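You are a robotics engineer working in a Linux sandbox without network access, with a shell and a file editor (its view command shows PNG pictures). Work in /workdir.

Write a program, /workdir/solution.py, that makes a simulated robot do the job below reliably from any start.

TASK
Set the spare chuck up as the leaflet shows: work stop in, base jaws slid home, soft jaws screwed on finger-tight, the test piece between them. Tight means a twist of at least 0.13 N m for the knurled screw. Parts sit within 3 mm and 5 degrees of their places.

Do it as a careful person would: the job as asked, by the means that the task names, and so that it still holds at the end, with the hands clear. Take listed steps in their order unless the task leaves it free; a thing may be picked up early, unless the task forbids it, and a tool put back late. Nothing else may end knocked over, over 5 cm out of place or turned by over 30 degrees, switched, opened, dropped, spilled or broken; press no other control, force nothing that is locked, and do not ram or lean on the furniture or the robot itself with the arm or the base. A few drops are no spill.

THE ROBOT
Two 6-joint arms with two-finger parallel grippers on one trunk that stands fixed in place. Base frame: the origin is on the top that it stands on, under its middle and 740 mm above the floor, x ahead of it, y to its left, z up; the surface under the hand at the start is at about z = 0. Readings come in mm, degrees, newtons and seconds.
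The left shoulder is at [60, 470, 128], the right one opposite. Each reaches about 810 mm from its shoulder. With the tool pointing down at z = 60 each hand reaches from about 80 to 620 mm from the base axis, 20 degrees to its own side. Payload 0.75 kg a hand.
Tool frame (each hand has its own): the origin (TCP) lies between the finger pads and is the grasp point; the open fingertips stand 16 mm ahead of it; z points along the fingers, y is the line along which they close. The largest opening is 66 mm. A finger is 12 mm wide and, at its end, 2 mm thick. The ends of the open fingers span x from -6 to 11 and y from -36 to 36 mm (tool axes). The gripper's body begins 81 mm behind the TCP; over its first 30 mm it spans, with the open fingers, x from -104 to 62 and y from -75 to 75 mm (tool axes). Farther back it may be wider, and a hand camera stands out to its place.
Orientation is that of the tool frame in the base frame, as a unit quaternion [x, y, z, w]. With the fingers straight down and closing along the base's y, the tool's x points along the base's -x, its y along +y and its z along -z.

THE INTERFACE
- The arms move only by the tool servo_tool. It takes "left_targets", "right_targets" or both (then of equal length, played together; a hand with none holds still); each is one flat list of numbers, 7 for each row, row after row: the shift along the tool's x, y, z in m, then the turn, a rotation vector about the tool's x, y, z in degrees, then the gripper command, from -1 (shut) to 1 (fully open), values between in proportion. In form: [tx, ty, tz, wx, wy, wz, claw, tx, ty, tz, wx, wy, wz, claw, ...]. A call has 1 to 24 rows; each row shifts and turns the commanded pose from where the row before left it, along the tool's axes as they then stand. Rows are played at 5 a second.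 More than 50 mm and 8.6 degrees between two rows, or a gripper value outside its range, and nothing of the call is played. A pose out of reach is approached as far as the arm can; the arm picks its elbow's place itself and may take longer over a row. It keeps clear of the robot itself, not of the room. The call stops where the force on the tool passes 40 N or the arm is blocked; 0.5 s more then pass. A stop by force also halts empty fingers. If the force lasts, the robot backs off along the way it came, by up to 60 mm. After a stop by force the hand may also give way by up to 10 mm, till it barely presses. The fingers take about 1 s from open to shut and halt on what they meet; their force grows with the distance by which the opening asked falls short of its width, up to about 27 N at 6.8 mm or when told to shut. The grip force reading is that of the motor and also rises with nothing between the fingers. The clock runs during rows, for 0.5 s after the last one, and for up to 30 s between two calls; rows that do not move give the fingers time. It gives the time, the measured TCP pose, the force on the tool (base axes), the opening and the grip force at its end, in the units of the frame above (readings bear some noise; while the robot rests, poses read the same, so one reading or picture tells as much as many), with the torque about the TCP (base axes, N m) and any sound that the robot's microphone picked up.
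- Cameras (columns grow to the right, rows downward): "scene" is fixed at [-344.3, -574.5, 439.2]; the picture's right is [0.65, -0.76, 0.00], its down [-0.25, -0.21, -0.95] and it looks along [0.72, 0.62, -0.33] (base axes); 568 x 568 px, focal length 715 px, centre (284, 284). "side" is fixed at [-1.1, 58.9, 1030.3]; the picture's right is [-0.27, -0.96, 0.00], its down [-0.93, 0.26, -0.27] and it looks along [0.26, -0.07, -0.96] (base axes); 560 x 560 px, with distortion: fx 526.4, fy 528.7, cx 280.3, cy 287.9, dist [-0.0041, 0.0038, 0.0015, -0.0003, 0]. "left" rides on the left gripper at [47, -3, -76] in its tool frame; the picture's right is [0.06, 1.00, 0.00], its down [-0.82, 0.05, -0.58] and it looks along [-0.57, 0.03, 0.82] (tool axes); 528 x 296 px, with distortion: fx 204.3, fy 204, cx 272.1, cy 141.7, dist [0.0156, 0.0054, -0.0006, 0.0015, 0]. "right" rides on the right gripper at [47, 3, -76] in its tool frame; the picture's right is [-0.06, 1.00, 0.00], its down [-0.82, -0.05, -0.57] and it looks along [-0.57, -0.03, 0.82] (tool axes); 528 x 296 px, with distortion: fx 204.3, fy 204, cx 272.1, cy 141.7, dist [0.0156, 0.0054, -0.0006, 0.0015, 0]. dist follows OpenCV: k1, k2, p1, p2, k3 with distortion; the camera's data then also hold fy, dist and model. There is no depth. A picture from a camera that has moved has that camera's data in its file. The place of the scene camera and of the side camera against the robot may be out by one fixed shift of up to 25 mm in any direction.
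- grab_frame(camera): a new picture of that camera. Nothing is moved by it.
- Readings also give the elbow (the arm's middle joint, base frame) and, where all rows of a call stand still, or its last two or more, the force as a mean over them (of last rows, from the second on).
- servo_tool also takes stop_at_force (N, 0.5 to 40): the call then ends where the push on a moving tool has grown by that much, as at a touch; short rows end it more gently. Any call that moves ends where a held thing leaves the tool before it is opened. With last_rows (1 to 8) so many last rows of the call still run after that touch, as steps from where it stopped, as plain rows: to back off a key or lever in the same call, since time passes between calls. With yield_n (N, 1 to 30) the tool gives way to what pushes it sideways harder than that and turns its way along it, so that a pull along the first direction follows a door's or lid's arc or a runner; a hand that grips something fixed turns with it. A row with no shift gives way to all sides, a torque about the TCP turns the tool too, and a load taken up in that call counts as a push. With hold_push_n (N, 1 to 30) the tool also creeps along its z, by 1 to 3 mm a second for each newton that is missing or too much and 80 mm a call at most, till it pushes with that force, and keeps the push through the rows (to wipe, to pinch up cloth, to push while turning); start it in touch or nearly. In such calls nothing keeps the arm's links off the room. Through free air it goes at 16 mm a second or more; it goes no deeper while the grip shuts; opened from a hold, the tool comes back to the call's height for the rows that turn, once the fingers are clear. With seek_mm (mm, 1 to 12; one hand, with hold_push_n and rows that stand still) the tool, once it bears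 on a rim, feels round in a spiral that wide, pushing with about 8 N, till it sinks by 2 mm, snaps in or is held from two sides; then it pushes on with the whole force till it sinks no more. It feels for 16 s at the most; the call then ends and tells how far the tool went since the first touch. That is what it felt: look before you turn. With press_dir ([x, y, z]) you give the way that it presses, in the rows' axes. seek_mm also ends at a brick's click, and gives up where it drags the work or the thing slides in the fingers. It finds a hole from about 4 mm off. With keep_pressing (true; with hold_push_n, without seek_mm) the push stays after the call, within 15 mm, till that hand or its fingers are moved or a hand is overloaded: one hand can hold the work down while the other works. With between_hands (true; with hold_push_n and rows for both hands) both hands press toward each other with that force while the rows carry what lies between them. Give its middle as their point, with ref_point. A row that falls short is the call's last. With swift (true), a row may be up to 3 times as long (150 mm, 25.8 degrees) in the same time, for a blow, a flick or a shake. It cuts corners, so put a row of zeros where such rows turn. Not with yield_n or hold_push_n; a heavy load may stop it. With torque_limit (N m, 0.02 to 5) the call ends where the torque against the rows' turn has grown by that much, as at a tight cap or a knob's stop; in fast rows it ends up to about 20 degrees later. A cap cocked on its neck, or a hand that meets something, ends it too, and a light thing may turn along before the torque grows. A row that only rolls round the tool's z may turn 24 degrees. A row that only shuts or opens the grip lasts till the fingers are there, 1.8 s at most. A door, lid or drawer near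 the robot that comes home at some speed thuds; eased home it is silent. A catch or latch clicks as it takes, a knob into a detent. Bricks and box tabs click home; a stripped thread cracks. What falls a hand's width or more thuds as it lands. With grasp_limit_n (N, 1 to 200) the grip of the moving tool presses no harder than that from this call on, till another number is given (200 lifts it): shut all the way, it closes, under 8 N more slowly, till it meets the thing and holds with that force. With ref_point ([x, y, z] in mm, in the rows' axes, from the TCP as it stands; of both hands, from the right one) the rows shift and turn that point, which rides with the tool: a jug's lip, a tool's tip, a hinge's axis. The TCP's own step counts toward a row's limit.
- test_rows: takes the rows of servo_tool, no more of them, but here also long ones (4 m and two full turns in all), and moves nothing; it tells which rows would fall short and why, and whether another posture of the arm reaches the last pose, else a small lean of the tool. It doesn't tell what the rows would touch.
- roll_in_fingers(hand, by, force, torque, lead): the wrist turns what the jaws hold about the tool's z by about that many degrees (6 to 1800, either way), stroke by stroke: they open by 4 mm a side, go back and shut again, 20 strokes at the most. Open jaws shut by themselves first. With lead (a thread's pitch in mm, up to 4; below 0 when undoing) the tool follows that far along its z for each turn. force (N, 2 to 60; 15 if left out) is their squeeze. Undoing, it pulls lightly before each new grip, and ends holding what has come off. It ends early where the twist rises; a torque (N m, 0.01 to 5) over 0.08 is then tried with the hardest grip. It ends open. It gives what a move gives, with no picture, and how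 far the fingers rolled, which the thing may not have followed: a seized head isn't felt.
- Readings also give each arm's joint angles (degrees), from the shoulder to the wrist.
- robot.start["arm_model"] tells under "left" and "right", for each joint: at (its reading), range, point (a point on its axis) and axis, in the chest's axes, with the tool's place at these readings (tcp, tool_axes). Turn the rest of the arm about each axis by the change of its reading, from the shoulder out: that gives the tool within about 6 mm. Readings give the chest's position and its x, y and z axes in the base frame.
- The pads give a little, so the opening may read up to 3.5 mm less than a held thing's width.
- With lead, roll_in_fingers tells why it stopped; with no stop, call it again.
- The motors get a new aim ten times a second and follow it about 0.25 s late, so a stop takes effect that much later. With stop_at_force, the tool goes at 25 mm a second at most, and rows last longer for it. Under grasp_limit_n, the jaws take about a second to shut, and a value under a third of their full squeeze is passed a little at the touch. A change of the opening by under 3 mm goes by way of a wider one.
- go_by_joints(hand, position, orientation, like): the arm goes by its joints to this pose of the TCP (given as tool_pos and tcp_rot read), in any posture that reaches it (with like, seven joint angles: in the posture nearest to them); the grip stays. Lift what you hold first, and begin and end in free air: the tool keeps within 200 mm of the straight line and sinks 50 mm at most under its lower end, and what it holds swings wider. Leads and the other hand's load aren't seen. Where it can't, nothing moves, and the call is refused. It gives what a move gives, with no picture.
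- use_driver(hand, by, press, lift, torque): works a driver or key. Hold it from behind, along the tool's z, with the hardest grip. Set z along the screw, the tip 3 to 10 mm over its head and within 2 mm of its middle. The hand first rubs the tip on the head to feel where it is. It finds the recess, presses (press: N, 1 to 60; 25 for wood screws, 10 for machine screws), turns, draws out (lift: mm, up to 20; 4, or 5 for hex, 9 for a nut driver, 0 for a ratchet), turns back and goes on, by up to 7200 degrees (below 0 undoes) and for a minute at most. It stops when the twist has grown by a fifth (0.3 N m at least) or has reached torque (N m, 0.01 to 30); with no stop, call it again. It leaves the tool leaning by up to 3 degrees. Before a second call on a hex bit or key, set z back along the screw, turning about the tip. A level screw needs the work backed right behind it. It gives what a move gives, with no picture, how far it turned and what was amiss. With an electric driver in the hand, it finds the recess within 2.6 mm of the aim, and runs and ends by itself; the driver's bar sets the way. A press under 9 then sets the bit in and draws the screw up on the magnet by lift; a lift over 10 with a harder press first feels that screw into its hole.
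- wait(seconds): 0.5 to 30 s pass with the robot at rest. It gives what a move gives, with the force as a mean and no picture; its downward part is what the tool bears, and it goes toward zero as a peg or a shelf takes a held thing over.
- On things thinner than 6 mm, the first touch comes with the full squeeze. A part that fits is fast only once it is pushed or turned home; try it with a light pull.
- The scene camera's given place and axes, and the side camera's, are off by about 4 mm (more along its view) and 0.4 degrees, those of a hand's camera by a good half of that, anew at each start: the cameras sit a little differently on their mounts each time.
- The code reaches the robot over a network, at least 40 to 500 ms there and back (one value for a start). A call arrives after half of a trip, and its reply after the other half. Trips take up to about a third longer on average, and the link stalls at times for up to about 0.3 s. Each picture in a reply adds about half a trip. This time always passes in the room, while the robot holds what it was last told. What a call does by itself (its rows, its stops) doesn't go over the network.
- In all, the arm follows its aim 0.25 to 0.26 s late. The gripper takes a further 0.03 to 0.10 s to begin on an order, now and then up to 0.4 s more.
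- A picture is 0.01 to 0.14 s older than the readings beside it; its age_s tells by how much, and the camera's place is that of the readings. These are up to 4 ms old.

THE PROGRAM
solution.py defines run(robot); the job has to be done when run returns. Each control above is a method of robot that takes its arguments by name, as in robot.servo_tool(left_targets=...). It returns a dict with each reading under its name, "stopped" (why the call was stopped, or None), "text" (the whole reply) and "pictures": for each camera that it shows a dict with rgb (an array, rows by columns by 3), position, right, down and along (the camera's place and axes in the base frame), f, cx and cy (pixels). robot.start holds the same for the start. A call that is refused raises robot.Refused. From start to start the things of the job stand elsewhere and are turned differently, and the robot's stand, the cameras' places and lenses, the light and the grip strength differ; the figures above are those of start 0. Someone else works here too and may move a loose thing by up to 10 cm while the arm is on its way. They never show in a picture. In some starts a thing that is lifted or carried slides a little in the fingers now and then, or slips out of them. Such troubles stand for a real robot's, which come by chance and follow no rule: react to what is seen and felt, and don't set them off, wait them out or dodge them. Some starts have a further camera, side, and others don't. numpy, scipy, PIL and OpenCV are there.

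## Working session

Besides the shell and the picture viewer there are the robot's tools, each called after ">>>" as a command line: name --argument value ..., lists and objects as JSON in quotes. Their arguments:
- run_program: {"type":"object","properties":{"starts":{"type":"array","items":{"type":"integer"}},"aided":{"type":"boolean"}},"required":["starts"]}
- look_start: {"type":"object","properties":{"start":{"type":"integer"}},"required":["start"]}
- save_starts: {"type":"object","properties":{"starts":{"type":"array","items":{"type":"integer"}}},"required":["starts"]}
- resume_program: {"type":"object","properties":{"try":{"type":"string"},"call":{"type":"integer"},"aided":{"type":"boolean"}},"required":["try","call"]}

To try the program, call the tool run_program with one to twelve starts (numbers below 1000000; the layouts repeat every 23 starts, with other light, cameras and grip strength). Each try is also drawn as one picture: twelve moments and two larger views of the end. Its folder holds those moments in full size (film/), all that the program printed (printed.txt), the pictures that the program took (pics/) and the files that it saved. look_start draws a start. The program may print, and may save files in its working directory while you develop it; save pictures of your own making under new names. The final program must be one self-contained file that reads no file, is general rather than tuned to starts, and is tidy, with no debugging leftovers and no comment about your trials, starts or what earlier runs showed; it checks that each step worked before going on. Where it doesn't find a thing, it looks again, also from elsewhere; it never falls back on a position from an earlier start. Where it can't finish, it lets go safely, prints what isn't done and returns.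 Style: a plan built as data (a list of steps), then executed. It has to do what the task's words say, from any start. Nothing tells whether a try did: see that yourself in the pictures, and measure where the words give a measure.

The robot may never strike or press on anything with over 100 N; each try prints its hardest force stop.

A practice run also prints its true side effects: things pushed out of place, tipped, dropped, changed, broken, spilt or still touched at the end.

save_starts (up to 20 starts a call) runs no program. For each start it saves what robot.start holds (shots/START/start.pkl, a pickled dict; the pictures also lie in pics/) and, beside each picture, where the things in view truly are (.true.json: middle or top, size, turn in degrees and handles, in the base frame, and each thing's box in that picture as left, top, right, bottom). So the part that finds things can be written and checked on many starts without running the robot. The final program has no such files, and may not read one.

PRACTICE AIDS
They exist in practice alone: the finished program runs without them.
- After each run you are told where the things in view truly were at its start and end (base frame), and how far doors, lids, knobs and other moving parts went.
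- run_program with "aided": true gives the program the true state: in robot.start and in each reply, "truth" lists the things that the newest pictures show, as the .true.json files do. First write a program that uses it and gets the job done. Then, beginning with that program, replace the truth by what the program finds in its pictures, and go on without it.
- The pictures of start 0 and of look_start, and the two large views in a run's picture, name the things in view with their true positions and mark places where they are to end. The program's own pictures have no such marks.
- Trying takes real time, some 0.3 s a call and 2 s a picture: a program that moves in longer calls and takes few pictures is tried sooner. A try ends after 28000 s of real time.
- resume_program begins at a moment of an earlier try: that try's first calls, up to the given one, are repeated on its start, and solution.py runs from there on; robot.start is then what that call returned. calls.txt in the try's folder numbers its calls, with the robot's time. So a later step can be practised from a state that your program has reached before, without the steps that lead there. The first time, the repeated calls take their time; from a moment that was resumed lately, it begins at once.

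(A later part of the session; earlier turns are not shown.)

```bash
cd /workdir && cat src/e_arm.py src/f_bench.py
```

```text
# ---------------------------------------------------------------- the arms

SHOULDERS = {"left": (60, 470, 128), "right": (60, -470, 128)}
MOUNTS = {"left": shift(47.04, -2.85, -75.69) @ rot(-28.07, -26.44, 83.63),
          "right": shift(47.02, 2.94, -75.89) @ rot(-26.85, -28.52, 90.23)}
UPPER_ARM, FOREARM, HAND = np.array([59.55, 0, 300]), 300.0, 199.8
LINKS = [shift(), shift(), shift(*UPPER_ARM), shift(z=FOREARM), shift(), shift(z=HAND)]
AXES = (2, 1, 1, 2, 1, 2)
FOREARM_POINTS = grid((-32, 0, 32), (-32, 0, 32), range(90, 331, 30))
LOWEST, HIGHEST = np.array([[-150, -100, 12, -120, 10, -174], [150, 69, 170, 120, 125, 174]])
STIFFNESS = np.radians([170e3, 400e3, 640e3, 90e3, 150e3, 50e3])  # N mm for each degree
LEARNING = np.array([0.1, 0.5, 0.25, 0.1, 0.1, 0.1])
BUILD_DOUBT = spread(25, 25, 10, 0.7, 0.7, 2, 0.5, 1.5, 1.5, 3, 3, 3, 0.5, 0.3, 0.7, 0.2, 0.2, 0.2)
ROW_SHIFT, ROW_TURN, ROW_ROLL, ROWS = 45.0, 8.2, 23.0, 24
WIDEST = 66.0


class Linkage:
    """An arm's geometry, with errors in its foot, joints and camera that sightings of the chuck bring out."""

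    def __init__(self, side, reserve):
        self.foot, self.mount = shift(*SHOULDERS[side]), MOUNTS[side]
        self.reach = norm(UPPER_ARM) + FOREARM - reserve
        self.errors, self.doubt, self.trim = np.zeros(18), BUILD_DOUBT, np.eye(4)
        self.sightings = []

    def frames(self, joints):
        """The poses of the foot, the six joints (the last of which is the tool) and the camera."""
        poses = [self.trim @ nudged(self.foot, self.errors[:6])]
        for link, axis, angle in zip(LINKS, AXES, joints + self.errors[6:12]):
            poses.append(poses[-1] @ link @ rot(*angle * np.eye(3)[axis]))
        return poses + [nudged(poses[-1], self.errors[12:]) @ self.mount]

    def tool(self, joints):
        return self.frames(joints)[-2]

    def solve(self, tool):
        """The joints for a pose; where it is too far off, the tool leans to get there."""
        tool = inv(self.trim @ nudged(self.foot, self.errors[:6])) @ tool
        place, upper = tool[:3, 3], norm(UPPER_ARM)
        lean = max(0.0, arccos(tool[:3, 2] @ unit(place)) - corner(norm(place), HAND, self.reach))
        tool = rot(*lean * unit(np.cross(tool[:3, 2], place))) @ tool
        wrist = place - HAND * tool[:3, 2]
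        span, crook = min(norm(wrist), self.reach), arccos(UPPER_ARM[2] / upper)
        shoulder = arccos(unit(wrist)[2]) - corner(upper, span, FOREARM) - crook
        elbow = 180 - corner(upper, FOREARM, span) + crook
        rest = inv(rot(z=bearing(wrist)) @ rot(y=shoulder + elbow)) @ tool
        joints = (bearing(wrist), shoulder, elbow,
                  bearing(rest[:2, 2]), arccos(rest[2, 2]), bearing((-rest[2, 0], rest[2, 1])))
        return wrapped(joints - self.errors[6:12])

    def slack(self, tool):
        """How much farther the wrist could be stretched out from this pose."""
        return self.reach - norm(apply(inv(self.trim @ nudged(self.foot, self.errors[:6])) @ tool, (0, 0, -HAND)))

    def slopes(self, joints, pose):
        """How a pose that rides with the camera moves with each of the errors."""
        poses = self.frames(joints)
        return np.column_stack([carried(poses[0], pose)]
                               + [carried(joint, pose)[:, 3 + axis] for joint, axis in zip(poses[1:], AXES)]
                               + [carried(poses[-2], pose)])

    def doubt_at(self, joints, pose):
        slopes = self.slopes(joints, pose)
        return slopes @ self.doubt @ slopes.T + spread(0.6, 0.6, 0.6, 0.15, 0.15, 0.15)

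    def learn(self, joints, fit, chuck):
        """Take in that the camera, at these joints, saw the chuck as the fit says."""
        weight = np.linalg.solve(np.eye(6) + fit.known @ spread(0.25, 0.25, 0.3, 0.08, 0.08, 0.08), fit.known)
        self.sightings.append((joints, fit.pose, weight))
        self.trim = np.eye(4)
        for _ in range(4 if len(self.sightings) < 8 else 1):
            known = np.linalg.inv(BUILD_DOUBT)
            pull = -known @ self.errors
            for angles, seen, weight in self.sightings:
                seems = self.frames(angles)[-1] @ seen
                slopes, miss = self.slopes(angles, seems), gap(seems, chuck)
                known += slopes.T @ weight @ slopes
                pull += slopes.T @ weight @ miss
            self.doubt = np.linalg.inv(known)
            self.errors = self.errors + self.doubt @ pull
        self.trim = chuck @ inv(self.frames(joints)[-1] @ fit.pose)


class Arm:
    """Moves one arm in the room's frame, making up for the sag and friction of its joints."""

    def __init__(self, robot, side):
        self.robot, self.side = robot, side
        self.drawn, self.built = Linkage(side, 0), Linkage(side, 3.3)
        self.aim, self.claw, self.sag = None, 1.0, np.zeros(6)
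        self.held = self.grasp = self.width = self.halt = None
        self.mount_gaps, self.load_seen = [], False
        self.read(robot.start)
        self.bias = self.tool_behind(View(robot.start["pictures"][side]))[:3, 3] - self.reading("tool_pos")

    def reading(self, name):
        return np.array(self.reply[f"{self.side}_{name}"], float)

    def read(self, reply):
        self.reply = reply
        turn = Rotation.from_quat(self.reading("tcp_rot")).as_matrix()
        self.joints = self.drawn.solve(frame(turn, self.reading("tool_pos")))
        self.opening = float(self.reading("opening"))

    @property
    def tool(self):
        return self.built.tool(self.joints)

    @property
    def load(self):
        return self.tool @ self.grasp

    def grips(self):
        return -4.5 < self.opening - self.width < 2

    def body(self, tool, opening):
        """Points all over the hand and the forearm, with the tool at this pose."""
        forearm = self.built.frames(self.built.solve(tool))[3]
        return np.vstack([apply(tool, hand_points(round(opening))), apply(forearm, FOREARM_POINTS)])

    def bulk(self, tool):
        """The same with the fingers as they are, and their load."""
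        load = [apply(tool @ self.grasp, corners(self.held.kind))] if self.held else []
        return np.vstack([self.body(tool, self.opening), *load])

    def tool_behind(self, view):
        return view.pose @ inv(self.drawn.mount)

    def picture(self):
        """A new view from the hand's camera, with the fingers masked out."""
        view = View(self.robot.grab_frame(camera=self.side)["pictures"][self.side])
        self.joints = self.drawn.solve(shift(*-self.bias) @ self.tool_behind(view))
        if len(self.mount_gaps) < 5 and self.opening > WIDEST - 2:
            self.find_mount(view)
        view.mask_fingers(inv(self.built.mount), self.opening)
        view.pose = self.built.frames(self.joints)[-1]
        return view

    def find_mount(self, view):
        """Tell from the outline of the open fingers where the camera truly sits."""
        drawn, fingers = inv(self.drawn.mount), fingers_shape(WIDEST)
        fit = max((view.fit(fingers, drawn, spread(2, 2, 2.5, 0.2, 0.2, 0.2), reaches=first + (7, 5, 3, 2, 1.5))
                   for first in ((), (14, 10))), key=lambda fit: fit.share)
        if fit.share > 0.5:
            self.mount_gaps.append(gap(drawn, fit.pose))
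            self.built.mount = inv(nudged(drawn, np.median(self.mount_gaps, 0)))

    def droop(self, joints):
        """By how much the joints hang behind their aim, and how far friction holds them either side of that."""
        out = norm((self.drawn.tool(joints) - self.drawn.foot)[:2, 3])
        return (self.sag + (0, -0.003 * out, -0.3, 0, 0, 0),
                np.array([0.16, 0.3 + 0.0018 * out, 0.35, 0.17, 0.24, 0.2]))

    def take_aim(self):
        """Rows count from the commanded pose: make that a known one, where the arm stands."""
        aim = np.clip(self.joints + self.droop(self.joints)[0], LOWEST, HIGHEST)
        pose = self.drawn.tool(aim)
        try:
            self.read(self.robot.go_by_joints(hand=self.side, position=pose[:3, 3].tolist(),
                                              orientation=Rotation.from_matrix(pose[:3, :3]).as_quat().tolist()))
        except self.robot.Refused:
            pass
        self.aim = aim

    def play(self, aims, rest=0, **options):
        """Send the aim through these joints; tells whether it got to their end."""
        rows, pose = [], self.drawn.tool(self.aim)
        for aim in np.clip(aims, LOWEST, HIGHEST):
            while True:
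                ahead = aim
                while (size := row_size(step := gap(pose, self.drawn.tool(ahead)))) > 1:
                    ahead = self.aim + (ahead - self.aim) / (size + 0.02)
                rows.append(np.round([*step[:3] / 1000, *step[3:], self.claw], 8))
                pose, self.aim = nudged(pose, step), ahead
                if ahead is aim:
                    break
        rows += [[0] * 6 + [self.claw]] * rest
        for first in range(0, len(rows), ROWS):
            targets = {f"{self.side}_targets": np.ravel(rows[first:first + ROWS]).tolist()}
            self.read(self.robot.servo_tool(**targets, **options))
            self.halt = self.reply["stopped"]
            if self.halt:
                self.take_aim()
            if self.held and not self.grips():
                raise Setback(f"the {self.held.kind.name} has slipped from the fingers")
            if self.halt:
                return False
        return True

    def follow(self, path, **options):
        """Lead the joints along a path, each ahead of its friction."""
        aims, way = [], np.zeros(6)
        for before, joints in zip([self.joints, *path], path):
            way = np.clip(way + (joints - before) / 0.1, -1, 1)
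            droop, friction = self.droop(joints)
            aims.append(joints + droop + way * friction)
        return self.play(aims, **options)

    def pushing(self, tool, force):
        """The joints to ask for so that the tool, at this pose, pushes with the force."""
        joints = self.built.solve(tool)
        levers = np.degrees(self.built.slopes(joints, frame(place=tool[:3, 3]))[:3, 6:12])
        return joints + np.asarray(force, float) @ levers / STIFFNESS

    def line(self, goal, pace, force=(0, 0, 0)):
        """Joints along the straight way to a pose, pace mm apart."""
        start = self.tool
        step = gap(start, goal)
        count = int(max(norm(step[:3]) / pace, norm(step[3:]) / 6)) + 1
        return [self.pushing(nudged(start, step * (k + 1) / count), force) for k in range(count)]

    def run(self, path):
        """Follow a path through free air."""
        if not self.follow(path, rest=1):
            raise Setback(f"the {self.side} arm was stopped: {self.halt}")
        self.sag += LEARNING * np.clip(np.clip(path[-1], LOWEST, HIGHEST) - self.joints, -1, 1)

    def move(self, goal, pace=12.0):
        self.run(self.line(goal, pace))

    def settle(self, goal, across, upright, pace=7.0):
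        """Move until the tool stands within so many mm of the goal, across and in height."""
        for _ in range(4):
            miss = (goal - self.tool)[:3, 3]
            if norm(miss[:2]) < across and abs(miss[2]) < upright and norm(gap(self.tool, goal)[3:]) < 1:
                break
            self.move(goal, pace)

    def press(self, goal, force, pace=2.0, **options):
        """Move toward a pose that something may stand in the way of."""
        return self.follow(self.line(goal, pace, force), rest=1, **options)

    def stir(self, goal, force, offsets):
        """Keep pressing toward a pose while sliding through small offsets from it."""
        return self.follow([self.pushing(shift(*offset) @ goal, force + 1.5 * unit(offset))
                            for offset in [*offsets, np.zeros(3)]], rest=1)

    def roll(self, angle, pace=ROW_ROLL, **options):
        """Turn the last joint alone, pace degrees in each row."""
        turns = np.linspace(0, angle, int(abs(angle) / pace) + 2)[1:]
        return abs(angle) < 1 or self.play(self.aim + turns[:, None] * np.eye(6)[5], **options)

    def part_fingers(self, opening):
        """Ask for an opening from the next move on."""
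        self.claw = 2 * opening / WIDEST - 1

    def grip(self, opening):
        self.part_fingers(opening)
        self.play([self.aim])


def row_size(step):
    if norm(step[:5]) < 1e-8:
        return abs(step[5]) / ROW_ROLL
    return max(norm(step[:3]) / ROW_SHIFT, norm(step[3:]) / ROW_TURN)


def arccos(value):
    return float(np.degrees(np.arccos(np.clip(value, -1, 1))))


def corner(a, b, opposite):
    """The angle between the sides a and b of a triangle."""
    return arccos((a * a + b * b - opposite * opposite) / (2 * a * b))


# ---------------------------------------------------------------- what is where

DOWN = rot(y=180)
WORKSPACE = np.array([260.0, 30, CHUCK_TOP])
ON_TABLE = spread(8, 8, 0.3, 0.1, 0.1, 8)
LEANING = spread(8, 8, 4, 10, 10, 8)
IN_PLACE = spread(2, 2, 0.5, 0.3, 0.3, 2)
IN_FINGERS = spread(1.5, 0.4, 1.5, 0.6, 2.5, 0.6)
SLID_IN_FINGERS = spread(8, 0.5, 8, 0.8, 20, 0.8)
PADS = shift(3, 0, 10)
WIDE_REACHES = (8, 6, 5, 3.5, 2.5, 1.5, 1.5)


class Thing:
    def __init__(self, kind, pose, doubt=ON_TABLE):
        self.kind, self.pose, self.doubt = kind, pose, doubt
        self.origin, self.fitted = pose, False

    @property
    def middle(self):
        return apply(self.pose, (0, 0, self.kind.size[2] / 2))

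    @property
    def top(self):
        return apply(self.pose, corners(self.kind))[:, 2].max()

    @property
    def tall(self):
        return self.kind.size[2] > CHUCK_TOP

    def clearance(self, points):
        return self.kind.shape.clearance(apply(inv(self.pose), points)) - 8 * (self.kind is LEAFLET)

    def hides(self, point, view):
        back = inv(self.pose)
        return self.kind.shape.hides(apply(back, [point]), apply(back, view.pose[:3, 3]), 0)[0]

    def distance(self, points):
        """How far points are from the thing, seen from above."""
        flat, half = apply(inv(self.pose), points)[..., :2], np.array(self.kind.size[:2]) / 2
        return norm(flat) - half[0] if self.kind.round else norm(np.maximum(np.abs(flat) - half, 0))


class Bench:
    """The arms and the things before them: keeps track of the things and takes the hands safely among them."""

    def __init__(self, robot):
        self.robot = robot
        self.arms = [Arm(robot, side) for side in SHOULDERS]
        self.mast, self.chuck = Thing(MAST, np.eye(4)), Thing(CHUCK, shift(*WORKSPACE[:2]))
        self.things = [self.mast]

    def blockers(self, view, thing):
        return [(other.kind.shape, inv(view.pose) @ other.pose) for other in self.things
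                if other is not thing and other.distance(thing.middle) < 130]

    def look(self, arm):
        """Take a picture, and tell from it where the hand is by the chuck and how the load lies in the hand."""
        view = arm.picture()
        if arm.held:
            self.see_load(arm, view)
        if norm(self.chuck.middle - view.pose[:3, 3]) < 260:
            fit = view.fit(CHUCK.shape, inv(view.pose) @ self.chuck.pose,
                           arm.built.doubt_at(arm.joints, self.chuck.pose), blockers=self.blockers(view, self.chuck))
            if fit.share > 0.45 and fit.hits > 25:
                arm.built.learn(arm.joints, fit, self.chuck.pose)
                view.pose = arm.built.frames(arm.joints)[-1]
        return view

    def see_load(self, arm, view):
        back, shape = inv(view.pose) @ arm.tool, arm.held.kind.shape
        prior, carry = back @ arm.grasp, carried(PADS, arm.grasp)
        fit = view.fit(shape, prior, carry @ IN_FINGERS @ carry.T, reaches=(7, 5, 3.5, 2.5, 1.5, 1.5))
        if fit.share < 0.66:
            guesses = [back @ PADS @ shift(z=slip) @ rot(y=swing) @ inv(PADS) @ arm.grasp
                       for slip in (-4, 0, 4, 8) for swing in range(-32, 33, 4)]
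            fit = best_of([fit] + [view.fit(shape, prior, carry @ SLID_IN_FINGERS @ carry.T, start, (), WIDE_REACHES)
                                   for start in view.search(shape, guesses, 22, keep=6)])
        arm.load_seen = fit.share > 0.42
        if arm.load_seen:
            arm.grasp = inv(back) @ fit.pose
        arm.held.pose = arm.load

    def match(self, arm, view, thing, doubt, reach):
        """The best fit of a thing within reach pixels of where it is thought to be."""
        shape, blockers, fits = thing.kind.shape, self.blockers(view, thing), []
        for turn in thing.kind.twins:
            pose = thing.pose @ rot(z=turn)
            prior, leeway = inv(view.pose) @ pose, doubt + arm.built.doubt_at(arm.joints, pose)
            twists = [0] if thing.kind.round else np.sqrt(doubt[5, 5]) * np.linspace(-2, 2, 9)
            guesses = [prior @ rot(z=twist) for twist in twists]
            starts = [prior] + (view.search(shape, guesses, reach, blockers) if reach else [])
            fits += [view.fit(shape, prior, leeway, start, blockers) for start in starts]
        return best_of(fits)

    def measure(self, arm, thing, doubt):
        """Bring a thing's pose up to date from a new picture or two; tells whether it was there."""
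        for back in (0, 15):
            if back:
                arm.move(shift(z=back) @ arm.tool)
            view = self.look(arm)
            fit = self.match(arm, view, thing, doubt, 20)
            if fit.share > 0.45:
                thing.pose = view.pose @ fit.pose
                return True
        return False

    def off_plate(self, pose):
        """How far outside the chuck's plate a pose is."""
        return np.abs((inv(self.chuck.pose) @ pose)[:2, 3]).max() - PLATE_HALF

    def clearance(self, points, but=None):
        """How near the points come to any of the things but one, as far as that is under 50 mm."""
        return min((thing.clearance(points) for thing in self.things
                    if thing is not but and thing.distance(points).min() < 80), default=50)

    def outlook(self, arm, target, distance, roll=0):
        """A pose from which the hand's camera looks at a point, as steeply as the arm allows."""
        toward = shift(*target) @ rot(z=bearing(target - arm.built.foot[:3, 3]))
        for slant in (15, 25, 5, 35, 45, 55):
            tool = toward @ rot(y=-slant) @ DOWN @ shift(z=-distance) @ rot(z=90 + roll) @ inv(arm.built.mount)
            joints = arm.built.solve(tool)
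            if arm.built.slack(tool) > 5 and (LOWEST < joints).all() and (joints < HIGHEST).all():
                break
        return tool

    def skimming(self, arm, tool):
        """The pose, at the height at which arm and load safely pass over what stands near them."""
        points = arm.bulk(tool)
        ground = np.full(len(points), 0 if arm.held else CHUCK_TOP)
        for thing in self.things:
            if thing is not arm.held and not thing.tall:
                ground = np.maximum(ground, thing.top - 2 * np.maximum(thing.distance(points) - 22, 0))
        return shift(z=(ground + 22 - points[:, 2]).max()) @ tool

    def raised(self, arm, tool):
        return max(tool, self.skimming(arm, tool), key=lambda pose: pose[2, 3])

    def passing(self, arm, tool):
        """A pose on the way, drawn aside from tall things; a load goes no higher than it has to."""
        tool = self.skimming(arm, tool) if arm.held else self.raised(arm, tool)
        for _, thing in product(range(5), self.things):
            if thing.tall and (lack := 18 - thing.clearance(arm.bulk(tool))) > 0:
                tool = shift(min(lack, 25) * np.sign((self.chuck.pose - thing.pose)[0, 3])) @ tool
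        return self.raised(arm, tool)

    def travel(self, arm, goal):
        """Go up, across and down to a pose."""
        if arm.aim is None:
            arm.take_aim()
        under, over = self.raised(arm, arm.tool), self.raised(arm, goal)
        start, end = arm.built.solve(under), arm.built.solve(over)
        count = int(max(norm((over - under)[:3, 3]) / 25, np.abs(end - start).max() / 8))
        across = [joints + wrapped(arm.built.solve(self.passing(arm, arm.built.tool(joints))) - joints)
                  for joints in np.linspace(start, end, count + 2)[1:-1]]
        down = [arm.built.solve(shift(z=z) @ goal) for z in np.arange(0, (over - goal)[2, 3], 15)[::-1]]
        arm.run([start, *across, end, *down])

    def park(self, arm):
        x, y, _ = SHOULDERS[arm.side]
        rest = shift(x + 220, 0.85 * y, 230) @ DOWN
        if norm(gap(arm.tool, rest)[:3]) > 30:
            self.travel(arm, rest)

    def make_way(self, arm):
        for other in self.arms:
            if other is not arm:
                self.park(other)
```

```bash
cd /workdir && cat src/g_find.py src/i_plan.py
```

```text
# ---------------------------------------------------------------- finding things

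# Each sweep gives the hand's x, the ys at which it looks, and whether it looks inward (1) or outward (-1).
SWEEPS = [(270, (460, 380, 300, 220, 140, 60, -60, -140, -220, -300, -380), 1),
          (210, (500, 420, 340, 260, 180, 100, -100, -180, -260, -340, -420, -500), 1),
          (290, (400, 300, 200, 100, 10, -100, -200, -300, -400), -1)]


class Scout:
    """Finds the chuck, tunes the arms on it, and finds the parts that lie about."""

    def __init__(self, bench):
        self.bench, self.chuck_views, self.disproved = bench, [], []
        self.upset, self.lost = False, None

    def overviews(self):
        bench = self.bench
        for camera in ("scene", "side"):
            if camera in bench.robot.start["pictures"]:
                yield View(bench.robot.start["pictures"][camera])
        for arm in bench.arms:
            bench.make_way(arm)
            for roll in (0, 70, -70):
                bench.travel(arm, bench.outlook(arm, WORKSPACE, 300, roll))
                yield arm.picture()

    def find_chuck(self):
        bench = self.bench
        for view in self.overviews():
            guesses = [inv(view.pose) @ shift(*WORKSPACE[:2] + (x, y)) for x in (-90, 0, 90) for y in (-80, 0, 80)]
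            fit = best_of(view.fit(CHUCK.shape, pose, spread(30, 30, 30, 1, 1, 10), reaches=WIDE_REACHES)
                          for pose in view.search(CHUCK.shape, guesses, 50))
            if fit.share > 0.4:
                bench.chuck = Thing(CHUCK, set_down(view, view.pose @ fit.pose, CHUCK_TOP))
                bench.things = [bench.mast, bench.chuck]
                if all(self.calibrate(arm) for arm in bench.arms[::-1]):
                    over = bench.chuck.pose @ shift(z=CHUCK_TOP) @ DOWN
                    offsets = [(over - arm.drawn.tool(arm.built.solve(over)))[:2, 3] for arm in bench.arms]
                    bench.mast.pose = shift(*np.mean(offsets, 0))
                    self.find_leaflet()
                    return
        raise Setback("the chuck can't be found")

    def calibrate(self, arm):
        """Learn an arm's errors from views of the chuck; tells whether it was seen."""
        bench, chuck = self.bench, self.bench.chuck.pose
        bench.make_way(arm)
        for distance, roll in ((270, 0), (190, 70), (190, -70)):
            bench.travel(arm, bench.outlook(arm, apply(chuck, (0, 0, CHUCK_TOP)), distance, roll))
            view = arm.picture()
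            prior, doubt = inv(view.pose) @ chuck, arm.built.doubt_at(arm.joints, chuck)
            guesses = [prior @ shift(z=z) @ rot(z=turn) for z in (-10, 0, 10) for turn in range(-12, 13, 6)]
            fit = best_of(view.fit(CHUCK.shape, prior, doubt, start, (), WIDE_REACHES)
                          for start in view.search(CHUCK.shape, guesses, 70))
            if fit.share > 0.5:
                if not any(other.built.sightings for other in bench.arms):
                    chuck[:] = shift(*(view.pose @ fit.pose)[:2, 3]) @ rot(z=bearing(chuck[:, 0]))
                arm.built.learn(arm.joints, fit, chuck)
                view.pose = arm.built.frames(arm.joints)[-1]
                self.chuck_views.append(view)
            if not arm.built.sightings:
                return False
        return True

    def find_leaflet(self):
        """The leaflet stands behind the chuck, where the hands have to keep clear of it."""
        chuck, sights = self.bench.chuck.pose, []
        for view in self.chuck_views:
            prior, blockers = inv(view.pose) @ chuck @ shift(270), [(CHUCK.shape, inv(view.pose) @ chuck)]
            guesses = [prior @ shift(x, y) @ rot(z=turn)
                       for x, y, turn in product((-20, 0, 20), range(-125, 126, 25), (-4, 0, 4))]
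            for start in view.search(LEAFLET.shape, guesses, 14, blockers):
                fit = view.fit(LEAFLET.shape, prior, spread(30, 60, 1, 0.3, 0.3, 5), start, blockers, WIDE_REACHES)
                if fit.weakest > 0.5:
                    sights.append((fit.weakest * fit.hits, view.pose @ fit.pose))
        if sights:
            self.bench.things.append(Thing(LEAFLET, max(sights, key=lambda sight: sight[0])[1]))

    def lose(self, thing):
        """Forget where a part is; a screw may have been moved along with its holder."""
        kin = (SCREW, HOLDER) if thing.kind is SCREW else ()
        self.bench.things = [other for other in self.bench.things
                             if other is not thing and (other.fitted or other.kind not in kin)]
        self.upset, self.lost = True, thing
        if thing.kind.righted:
            self.disproved.append((-0.5, thing))

    def loose(self, kind):
        """A part of this kind that isn't in the chuck yet."""
        def at_hand():
            return [thing for thing in self.bench.things if thing.kind.name == kind.name and not thing.fitted]

        if self.lost or not at_hand():
            self.survey()
        if not at_hand():
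            raise Setback(f"no {kind.name} can be found")
        return min(at_hand(), key=lambda thing: norm(thing.middle - self.bench.chuck.middle))

    def lookouts(self):
        """Arms and poses to look from: first at the place where a part was lost, then all over the table."""
        bench, first = self.bench, max(SWEEPS[0][1])
        if self.lost:
            spot, first = self.lost.middle * (1, 1, 0), self.lost.middle[1]
            arm = min(bench.arms, key=lambda arm: norm(spot - SHOULDERS[arm.side]))
            for roll in (0, 70, -70):
                yield arm, bench.outlook(arm, spot, 250, roll)
        for x, ys, way in SWEEPS:
            for y in sorted(ys, key=lambda y: (y * first < 0, abs(y - way * np.sign(y) * 40 - first))):
                yield bench.arms[y < 0], shift(x, y, 210) @ rot(z=-90 * way * np.sign(y)) @ DOWN

    def survey(self):
        """Take pictures with the hands' cameras until no part is missing."""
        bench, glimpses, found = self.bench, list(self.disproved), []
        for arm, tool in self.lookouts():
            if not missing(bench.things + found):
                break
            bench.make_way(arm)
            arm.part_fingers(WIDEST)
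            bench.travel(arm, bench.passing(arm, tool))
            view = arm.picture()
            glimpses += self.scan(arm, view, self.guesses(view))
            found = self.sift(glimpses)
        bench.things += found
        self.lost = None

    def guesses(self, view):
        """Missing things that a picture hints at; one that has fallen may lie on the chuck or its plate."""
        kinds, floors, most = STANDING, [(view.pose[:3, 3] * (1, 1, 0), 340)], 6
        if self.upset:
            kinds, most = STANDING + TOPPLED, 14
            floors += [(apply(self.bench.chuck.pose, (0, 0, z)), PLATE_HALF) for z in (PLATE_TOP, CHUCK_TOP)]
        if self.lost and self.lost.pose[2, 3] > HOLDER_TOP:
            yield Thing(self.lost.kind, self.lost.pose, LEANING)
        for kind, floor in product(kinds, floors):
            if kind.name in missing(self.bench.things):
                spots = view.spots(kind.shape, [0] if kind.round else range(0, 360, 6), *floor)
                things = (Thing(kind, spot, LEANING if self.upset and self.bench.off_plate(spot) < 30 else ON_TABLE)
                          for spot in spots)
                yield from islice((thing for thing in things if self.plausible(thing, view)), most)

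    def plausible(self, thing, view):
        """Whether a thing could rest at its place and be seen there."""
        bench, top = self.bench, apply(thing.pose, (0, 0, thing.kind.size[2]))
        floor = CHUCK_TOP if bench.chuck.distance(top) < 0 else PLATE_TOP * (bench.off_plate(thing.pose) < 0)
        return abs(thing.pose[2, 3] - floor) < 1 and not any(
            other.hides(top, view) or other is not bench.chuck and other.distance(top) < 5 for other in bench.things)

    def scan(self, arm, view, guesses):
        """The guesses that a picture bears out, each with the weight of the evidence."""
        glimpses = []
        for thing in guesses:
            fit = self.bench.match(arm, view, thing, thing.doubt, 0)
            if thing.kind.righted and fit.share > 0.33:
                fit = self.bench.match(arm, view, thing, thing.doubt, 8)
            whole = len(thing.kind.shape.seen_from(inv(fit.pose)[:3, 3])[0])
            weight = min(fit.share, fit.hits / (0.9 * whole + 1), fit.weakest + 0.17)
            weight -= 0.42 if thing.doubt is ON_TABLE else 0.53
            floor, thing.pose = thing.pose[2, 3], view.pose @ fit.pose
            if thing.doubt is ON_TABLE:
                thing.pose = set_down(view, thing.pose, thing.kind.size[2], floor)
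            if weight > 0:
                glimpses.append((weight, thing))
            if thing.kind is HOLDER and fit.share > 0.5:
                holes = [thing.pose @ shift(k * HOLDER_PITCH, 0, HOLDER_TOP - SHANK) for k in (-1, 0, 1)]
                glimpses += self.scan(arm, view, [Thing(SCREW, hole) for hole in holes])
        return glimpses

    def sift(self, glimpses):
        """The best attested things that there is room and stock for."""
        def evidence(thing):
            return sum(weight for weight, other in glimpses
                       if other.kind is thing.kind and norm(other.middle - thing.middle) < 8)

        found = []
        for weight, thing in sorted(glimpses, key=lambda glimpse: -glimpse[0] - evidence(glimpse[1])):
            known = self.bench.things + found
            if min(weight, evidence(thing) - 0.2) > 0 and thing.kind.name in missing(known) and not overlap(thing, known):
                found.append(thing)
        return found


def missing(things):
    return [name for name, count in STOCK.items() if sum(thing.kind.name == name for thing in things) < count]


def overlap(thing, others):
    """Whether a thing's middle would be inside one of the others, where it doesn't belong."""
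    in_seat = thing.kind is SCREW or thing.pose[2, 3] > HOLDER_TOP
    return any(other.distance(thing.middle) < 5 for other in others
               if other.kind is thing.kind or not (in_seat or other.kind is SCREW))


def set_down(view, pose, height, floor=0.0):
    """The upright pose on a floor that shows its point at this height on the same ray as the pose does."""
    eye = view.pose[:3, 3]
    ray = apply(pose, (0, 0, height)) - eye
    return shift(*(eye + ray * (floor + height - eye[2]) / ray[2])[:2], floor) @ rot(z=bearing(pose[:, 0]))


# ---------------------------------------------------------------- the plan

class Job:
    """The steps of the leaflet."""

    def __init__(self, robot):
        self.bench = Bench(robot)
        self.scout = Scout(self.bench)
        self.fitter = Fitter(self.bench, self.scout)
        self.tops = {}

    def find_chuck(self):
        self.scout.find_chuck()

    def fit_stop(self):
        self.fitter.lower(STOP, self.bench.chuck.pose @ shift(z=CHUCK_TOP - SPIGOT), SPIGOT)

    def fit_base_jaw(self, slot):
        home = self.bench.chuck.pose @ rot(z=slot) @ shift(BASE_HOME, 0, SLOT_FLOOR)
        self.tops[slot] = self.fitter.slide(home)

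    def stack(self, slot, kind, spot, height, depth):
        """Lower a part to a height, over a spot of the part that went into this slot last."""
        below = self.tops[slot].pose
        seat = shift(*apply(below, spot)[:2], height) @ rot(z=bearing(below[:, 0]))
        self.tops[slot] = self.fitter.lower(kind, seat, depth)

    def fit_soft_jaw(self, slot):
        self.stack(slot, SOFT, (THREAD_X - SOFT_HOLE_X, 0, BASE_TOP), SLOT_FLOOR + BASE_TOP, PINS)

    def set_screw(self, slot):
        self.stack(slot, SCREW, (SOFT_HOLE_X, 0, SOFT_LOW), SLOT_FLOOR + BASE_TOP, SOFT_LOW)

    def screwing(self, slot):
        return Screwing(self.bench, self.tops[slot], slot)

    def run_screw_down(self, slot):
        self.screwing(slot).run_down()

    def tighten_screw(self, slot):
        self.screwing(slot).tighten()

    def leave_room(self, slot):
        self.screwing(slot).shift_jaw(1.3, 0.4, 2.5)

    def fit_test_piece(self):
        floor = CHUCK_TOP - SPIGOT + STOP_TOP
        self.fitter.lower(RING, self.bench.chuck.pose @ shift(z=floor), STEP_TOP - floor)

    def close_jaw(self, slot):
        self.screwing(slot).shift_jaw(0, -3, 1.2)

    def withdraw(self):
        for arm in self.bench.arms:
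            self.bench.park(arm)


Step = namedtuple("Step", "what action arguments", defaults=[()])


def for_each_slot(*steps):
    return [Step(f"{what} (slot {number})", action, (slot,))
            for number, slot in enumerate(SLOTS, 1) for what, action in steps]


PLAN = [
    Step("find the chuck", Job.find_chuck),
    Step("put the work stop in", Job.fit_stop),
    *for_each_slot(("slide a base jaw home", Job.fit_base_jaw)),
    *for_each_slot(("put a soft jaw on", Job.fit_soft_jaw)),
    *for_each_slot(("set a screw in", Job.set_screw)),
    *for_each_slot(("run the screw down", Job.run_screw_down),
                   ("tighten the screw", Job.tighten_screw),
                   ("leave room for the test piece", Job.leave_room)),
    Step("put the test piece between the jaws", Job.fit_test_piece),
    *for_each_slot(("bring the jaw up to the test piece", Job.close_jaw)),
    Step("take the hands away", Job.withdraw),
]
TRIES = 7


def carry_out(job, step):
    """Try a step until it has worked; tells whether it has."""
    for _ in range(TRIES):
        try:
            step.action(job, *step.arguments)
            return True
        except Setback as setback:
            print(f"{step.what}: {setback}")
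        for _ in range(3):
            with suppress(Setback):
                job.fitter.recover()
                break
    return False


def run(robot):
    job = Job(robot)
    for number, step in enumerate(PLAN):
        if not carry_out(job, step):
            with suppress(Setback):
                job.withdraw()
            print("Not done: " + "; ".join(step.what for step in PLAN[number:-1]))
            return
    print("The chuck is set up.")
```

```bash
cd /workdir && cat src/h_job.py
```

```text
# ---------------------------------------------------------------- handling

PITCHES = (0, 10, -10, 20, -20, 30, -30, 40, -40, 50)
SEARCH = [(0, 0), (0, 0)] + [apply(rot(z=137.5 * k), (0.4 * np.sqrt(k), 0, 0))[:2] for k in range(1, 9)]
CIRCLE = np.array([apply(rot(z=angle), (1, 0, 0)) for angle in range(0, 405, 45)])
TIP = 17.0
OVER_PARTS = 57.0
Grasp = namedtuple("Grasp", "cost arm grasp width righting start end")


def grasp_of(kind, turn, pitch):
    """The pose of a part in the tool's frame when the fingers, so turned and pitched, hold it."""
    x, top, low = kind.hold
    pads = shift(0 if turn % 180 else x, 0, (top + low) / 2) @ rot(z=turn) @ rot(y=-pitch)
    tool = pads @ DOWN @ shift(-2.5, 0, (top - low) / 2 - TIP)
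    return inv(shift(z=low - apply(tool, FINGER_EDGE[1:3])[:, 2].min()) @ tool)


def open_for(width):
    return min(width + 18, WIDEST)


def at_rest(kind):
    return kind if kind.hold else kind.righted


def spins(kind):
    """The turns that leave a thing as it is."""
    return [rot(z=spin) for spin in (range(0, 360, 15) if kind.round else [0])]


def turns(pose):
    """Ways that end at one place, each with another turn."""
    return [(pose @ rot(z=turn))[None] for turn in range(0, 360, 30)]


class Fitter:
    """Picks parts up and puts them into the chuck."""

    def __init__(self, bench, scout):
        self.bench, self.scout = bench, scout

    def strain(self, arm, tools, opening, but):
        """How awkward the worst of these poses is; infinite where the arm can't take one or would hit something."""
        spots = [other.middle for other in self.bench.things if other.kind is not LEAFLET] + [*SHOULDERS.values()]
        border, worst = ConvexHull(np.array(spots)[:, :2]).equations, 0.0
        for tool in tools:
            joints, slack = arm.built.solve(tool), arm.built.slack(tool)
            leeway = np.minimum(joints - LOWEST, HIGHEST - joints).min()
            if slack < 0 or leeway < 2:
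                return np.inf
            points = arm.body(tool, opening)
            room = self.bench.clearance(points, but)
            if room < 0.5 or points[:, 2].min() < 1:
                return np.inf
            overhang = (points[:, :2] @ border[:, :2].T + border[:, 2]).max()
            worst = max(worst, max(0, 24 - slack) ** 2 / 8 + 2 * max(0, 10 - leeway)
                        + max(0, overhang - 60) + 10 * max(0, 2 - room) + max(0, 130 - tilt(tool)))
        return worst

    def plan_grasp(self, thing, kind, ways, but):
        """The easiest grasp for taking a thing, as this kind, along one of the ways; None if there is none."""
        if kind is not thing.kind and kind is not thing.kind.righted:
            return None
        righting = np.eye(4) if kind is thing.kind else thing.kind.shape.pose
        poses, best = [thing.pose @ spin for spin in spins(thing.kind)], None
        by_ends = kind is thing.kind and kind.righted in (SCREW, RING)
        sides = range(0, 360, 360 if thing.kind.round else 90 if by_ends else 180)
        for pitch, arm, turn in product(PITCHES, self.bench.arms, sides):
            cost = abs(pitch) * (1 if pitch > 0 else 1.5) + turn % 180 / 3
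            if best and best.cost <= cost:
                continue
            grasp, width = grasp_of(thing.kind, turn, pitch), thing.kind.size[turn % 180 == 0]
            starts = [self.strain(arm, [pose @ inv(grasp)], open_for(width), but) for pose in poses]
            if min(starts) < np.inf:
                ends = [self.strain(arm, way @ inv(grasp @ righting), width + 8, but) for way in ways]
                cost += min(starts) + min(ends)
                if cost < (best.cost if best else np.inf):
                    best = Grasp(cost, arm, grasp, width, righting, poses[np.argmin(starts)], ways[np.argmin(ends)][-1])
        return best

    def take(self, thing, kind, ways):
        """Grip a thing so that it can go, as this kind, along one of the ways; gives the arm and that way's end."""
        bench, lying = self.bench, thing.kind
        over = shift(z=max(OVER_PARTS - thing.pose[2, 3], lying.size[2] + 12) - lying.hold[2])
        for _ in range(3):
            plan = self.plan_grasp(thing, kind, ways, thing)
            if not plan:
                raise Setback(f"no hand can take the {kind.name}")
            arm, thing.pose = plan.arm, plan.start
            bench.make_way(arm)
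            arm.part_fingers(open_for(plan.width))
            bench.travel(arm, over @ thing.pose @ inv(plan.grasp))
            if not bench.measure(arm, thing, thing.doubt):
                self.scout.lose(thing)
                raise Setback(f"the {kind.name} isn't where it was")
            if np.abs(gap(plan.start, thing.pose)).max() < 8:
                break
        arm.settle(over @ thing.pose @ inv(plan.grasp), 3, 6)
        arm.settle(thing.pose @ inv(plan.grasp), 1.5, 1.5)
        arm.grip(0)
        arm.width = plan.width
        if not arm.grips():
            self.scout.lose(thing)
            raise Setback(f"the fingers didn't shut on the {kind.name}")
        slip = gap(np.eye(4), inv(arm.tool) @ thing.pose @ inv(plan.grasp)) * (1, 0, 1, 0, 1, 0)
        arm.held, arm.grasp = thing, nudged(np.eye(4), slip) @ plan.grasp @ plan.righting
        if thing.pose[2, 3] < HOLDER_TOP:
            thing.origin = thing.pose
        thing.kind, thing.origin, thing.doubt = kind, thing.origin @ plan.righting, ON_TABLE
        return arm, plan.end

    def pick(self, thing, kind, ways):
        arm, end = self.take(thing, kind, ways)
        arm.move(shift(z=24) @ arm.tool, 7)
        return arm, end

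    def free_spots(self, thing, near):
        """The places on the table where a thing can be set down, those near a point first."""
        spots = grid(np.arange(130, self.bench.chuck.pose[0, 3] + 130, 50), range(-375, 376, 50), 8)
        return sorted((spot[:2] for spot in spots if self.bench.clearance(spot[None], thing) > 45
                       and min(norm((spot - foot)[:2]) for foot in SHOULDERS.values()) > 190),
                      key=lambda spot: norm(spot - near[:2]))

    def fetch(self, thing, kind, way):
        """Take a part for a way; one that has toppled or is out of reach is first turned or moved on the table."""
        ways = [way @ spin for spin in spins(kind)]

        def direct(part):
            return (part.kind is kind or kind is SCREW) and self.plan_grasp(part, kind, ways, thing)

        def righting(part):
            stage = part.kind.righted
            return stage not in (None, SCREW) and self.plan_grasp(part, stage, turns(part.pose), thing)

        def station(stage, near):
            options = []
            for spot in self.free_spots(thing, near)[:8]:
                for end in turns(shift(*spot)):
                    part, there = Thing(at_rest(stage), end[0]), self.plan_grasp(thing, stage, [end], thing)
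                    if there and (onward := direct(part) or righting(part)):
                        options.append((there.cost + onward.cost + norm(spot - near[:2]) / 5, stage, [end]))
            return options and min(options, key=lambda option: option[0])[1:]

        for _ in range(5):
            if direct(thing):
                break
            stop = (thing.kind.righted not in (None, SCREW) and station(thing.kind.righted, thing.middle)
                    or station(thing.kind, (thing.middle + way[-1][:3, 3]) / 2))
            if not stop:
                raise Setback(f"no hand can bring the {kind.name} to its place")
            self.put_down(*self.pick(thing, *stop))
            thing.kind = at_rest(thing.kind)
        return self.pick(thing, kind, ways)

    def check_load(self, arm, seat):
        """See how the load lies in the hand, and that it can still be seated like that."""
        self.bench.look(arm)
        if not arm.load_seen or self.strain(arm, [shift(z=3) @ seat @ inv(arm.grasp)], arm.opening, arm.held) == np.inf:
            raise Setback(f"the {arm.held.kind.name} has shifted too far in the fingers")

    def lower(self, kind, seat, depth):
        """Put a part down into a seat whose rim it meets so many mm higher."""
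        arm, seat = self.fetch(self.scout.loose(kind), kind, np.array([shift(z=depth + 4) @ seat, seat]))

        def at(height, offset=(0, 0)):
            return shift(*offset, height) @ seat @ inv(arm.grasp)

        def height():
            return (arm.load - seat)[2, 3]

        self.bench.travel(arm, at(depth + 16))
        for offset in SEARCH:
            self.check_load(arm, seat)
            arm.settle(at(depth + 4, offset), 1.2, 3, 4)
            arm.press(at(depth - 5.5, offset), (0, 0, -1))
            for size in (0.7, 1.4):
                if height() > depth - 3.5:
                    arm.stir(at(depth - 5.5, offset), (0, 0, -1), size * CIRCLE)
            if height() < depth - 2.2:
                arm.press(at(0), (0, 0, -5), 3)
                if height() > 1.2:
                    arm.stir(at(0), (0, 0, -5), 0.7 * CIRCLE)
                if height() < 1.2 + depth / 7:
                    return self.let_go(arm, seat)
            arm.move(at(depth + 7))
        raise Setback(f"the {kind.name} doesn't go into its place")

    def slide(self, home):
        """Feed a base jaw into its slot, nose up onto the slot's floor, then level it and push it home."""
        half = BASE.size[0] / 2
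        mouth = home @ shift(CHUCK_RADIUS - BASE_HOME)
        inward, down = -mouth[:3, 0], -mouth[:3, 2]

        def jaw(out, aside=0.0, up=0.3, rise=0.0):
            return mouth @ shift(out, aside, up) @ rot(y=rise) @ shift(half)

        def at(*place):
            return jaw(*place) @ inv(arm.grasp)

        def nose():
            return apply(inv(mouth) @ arm.load, (-half, 0, 0))

        def push_home():
            arm.press(at(BASE_HOME - CHUCK_RADIUS - half), 6 * inward, 4, stop_at_force=20)
            return self.let_go(arm, home)

        thing = self.scout.loose(BASE)
        if (np.abs(gap(home, thing.pose)) < (45, 3, 4, 5, 5, 5)).all():
            arm, _ = self.take(thing, BASE, [home[None]])
            return push_home()
        arm, _ = self.fetch(thing, BASE, np.array([jaw(4, 0, 6, 5), home]))
        self.bench.travel(arm, at(-20, 0, 45))
        self.check_load(arm, home)
        arm.settle(at(4, 0, 32, 5), 2, 5)
        for _, aside in SEARCH:
            arm.settle(at(3, aside, 6, 5), 1.2, 2.5)
            arm.press(at(-0.8, aside, 6, 5), 2 * inward)
            arm.press(at(-1.2, aside, -1.5, 5), 2 * inward + 2 * down, 1.5)
            arm.press(at(-3.5, aside, -1, 5), inward + down)
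            for size in (0.8, 1.6):
                if nose()[0] > -2.5:
                    arm.stir(at(-3, aside, -1, 5), inward + down, size * CIRCLE[:, 1:2] * mouth[:3, 1])
            self.bench.look(arm)
            if nose()[0] < -2 and abs(nose()[2]) < 2:
                arm.press(at(-5), 2 * inward, 3)
                arm.press(at(-9), 2 * inward)
                if nose()[0] < -7.5:
                    return push_home()
            arm.press(at(4, 0, nose()[2]), -2 * inward)
            self.check_load(arm, home)
        raise Setback("the base jaw doesn't go into its slot")

    def release(self, arm):
        """Ease off, open and draw the hand up."""
        thing = arm.held
        arm.follow([arm.joints])
        thing.pose, arm.held = arm.load, None
        arm.grip(min(arm.width + 8, WIDEST))
        arm.move(shift(z=thing.top + 14 - apply(arm.tool, FINGER_EDGE)[:, 2].min()) @ arm.tool, 7)
        arm.grip(WIDEST)
        return thing

    def let_go(self, arm, seat):
        """Release the load and see that it sits in its seat."""
        thing = self.release(arm)
        thing.pose = seat
        if not self.bench.measure(arm, thing, IN_PLACE):
            self.scout.lose(thing)
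            raise Setback(f"the {thing.kind.name} can't be seen in its place")
        if norm(thing.middle - apply(seat, (0, 0, thing.kind.size[2] / 2))) > 3.5 or tilt(thing.pose) > 4:
            raise Setback(f"the {thing.kind.name} doesn't sit in its place")
        thing.fitted = True
        return thing

    def put_down(self, arm, pose):
        """Set the load down outside the chuck."""
        self.bench.travel(arm, shift(z=25) @ pose @ inv(arm.grasp))
        self.bench.look(arm)
        arm.settle(shift(z=22) @ pose @ inv(arm.grasp), 1.5, 4)
        arm.press(pose @ inv(arm.grasp), (0, 0, -4), 3)
        self.release(arm).pose = pose

    def recover(self):
        """After a setback, empty the hands and lift them clear."""
        for arm in self.bench.arms:
            thing = arm.held
            if thing:
                if arm.grips():
                    self.put_down(arm, thing.origin)
                else:
                    thing.pose, arm.held = arm.load, None
                self.scout.lose(thing)
            if arm.aim is not None:
                arm.grip(min(arm.opening + 8, WIDEST))
                arm.move(self.bench.raised(arm, arm.tool))


# ---------------------------------------------------------------- the screws

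TIGHT = 0.13
STROKE = 330.0
STEP_TOP = SLOT_FLOOR + BASE_TOP + SOFT_TOP
SCREWED_DOWN = SLOT_FLOOR + BASE_TOP + SOFT_LOW - SHANK
ON_THREAD = spread(2, 2, 2, 1, 1, 1)
AROUND_SCREW = 25.0


class Screwing:
    """A hand over a screw that stands in its jaw."""

    def __init__(self, bench, screw, slot):
        self.bench, self.screw = bench, screw
        self.slot = bench.chuck.pose @ rot(z=slot)
        self.arm = max(bench.arms, key=lambda arm: arm.built.slack(self.over(0)))

    @property
    def head(self):
        """The screw's head in the frame of its slot."""
        return apply(inv(self.slot) @ self.screw.pose, (0, 0, SCREW_TOP - 4))

    @property
    def jaw_out(self):
        return self.head[0] - THREAD_X - BASE_HOME

    @property
    def thread_left(self):
        return self.screw.pose[2, 3] - SCREWED_DOWN

    def over(self, height):
        """Over the screw, with the fingertips so high above the jaw's step."""
        return self.slot @ shift(*self.head[:2], STEP_TOP + height + TIP) @ DOWN

    def wound_back(self, height):
        return self.over(height) @ rot(z=-STROKE / 2 - self.arm.built.solve(self.over(height))[5])

    def lengthwise(self, height):
        """With the fingers closing along the slot, where the jaw can't slide out from between them."""
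        return min((self.over(height) @ rot(z=turn) @ shift(-1.5) for turn in (-90, 90)),
                   key=lambda tool: abs(self.arm.built.solve(tool)[5]))

    def approach(self, tool):
        self.bench.make_way(self.arm)
        self.arm.part_fingers(AROUND_SCREW)
        self.bench.travel(self.arm, tool)
        self.measure()

    def measure(self):
        if not self.bench.measure(self.arm, self.screw, ON_THREAD):
            raise Setback("the screw can't be seen in its jaw")

    def take(self, tool):
        self.arm.settle(shift(z=13) @ tool, 2, 6)
        self.arm.settle(tool, 0.8, 1.2)
        self.arm.grip(0)
        self.arm.width = SCREW.size[1]
        if not self.arm.grips():
            raise Setback("the fingers didn't shut on the screw")

    def leave(self):
        self.arm.grip(AROUND_SCREW - 1)
        self.arm.move(shift(z=12) @ self.arm.tool)

    def run_down(self):
        """Turn stroke by stroke, slowly toward the end, until the head bears on the jaw."""
        arm = self.arm
        self.approach(self.wound_back(16))
        for _ in range(9):
            quick = np.clip((self.thread_left - 1.5) / LEAD * 360, 0, STROKE)
            self.take(self.wound_back(0))
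            arm.press(arm.tool, (0, 0, -2))
            free = arm.roll(quick, torque_limit=0.07) and arm.roll(STROKE - quick, 8, torque_limit=0.07)
            self.leave()
            self.measure()
            if not free and self.thread_left < 2:
                return
            arm.roll(-STROKE / 2 - arm.joints[5])
        raise Setback("the screw doesn't run down")

    def tighten(self):
        """Twist until the wrist has twice felt the twist asked for, each time on until the fingers slip."""
        arm, felt = self.arm, 0
        for _ in range(6):
            self.approach(self.lengthwise(12) @ rot(z=-30))
            self.take(self.lengthwise(-1) @ rot(z=-30))
            arm.follow([arm.joints])
            end = arm.joints[5] + 60
            felt += not arm.roll(40, 3, torque_limit=TIGHT)
            arm.roll(end - arm.joints[5], 4)
            self.leave()
            if felt == 2:
                return
        raise Setback("the screw doesn't get tight")

    def shift_jaw(self, goal, least, most):
        """Have the jaw stand so many mm out from its end stop; the shutting fingers draw it along."""
        for grace in (0, 0.3, 0.6, 0.8, 0.8):
            self.approach(self.lengthwise(14))
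            if least - grace < self.jaw_out < most + grace:
                return
            step = np.clip(goal - self.jaw_out, -5, 5)
            self.arm.grip(AROUND_SCREW + 2 * abs(step))
            self.take(shift(*step * self.slot[:3, 0]) @ self.lengthwise(1))
            self.leave()
        raise Setback("the jaw doesn't stay at home")
```

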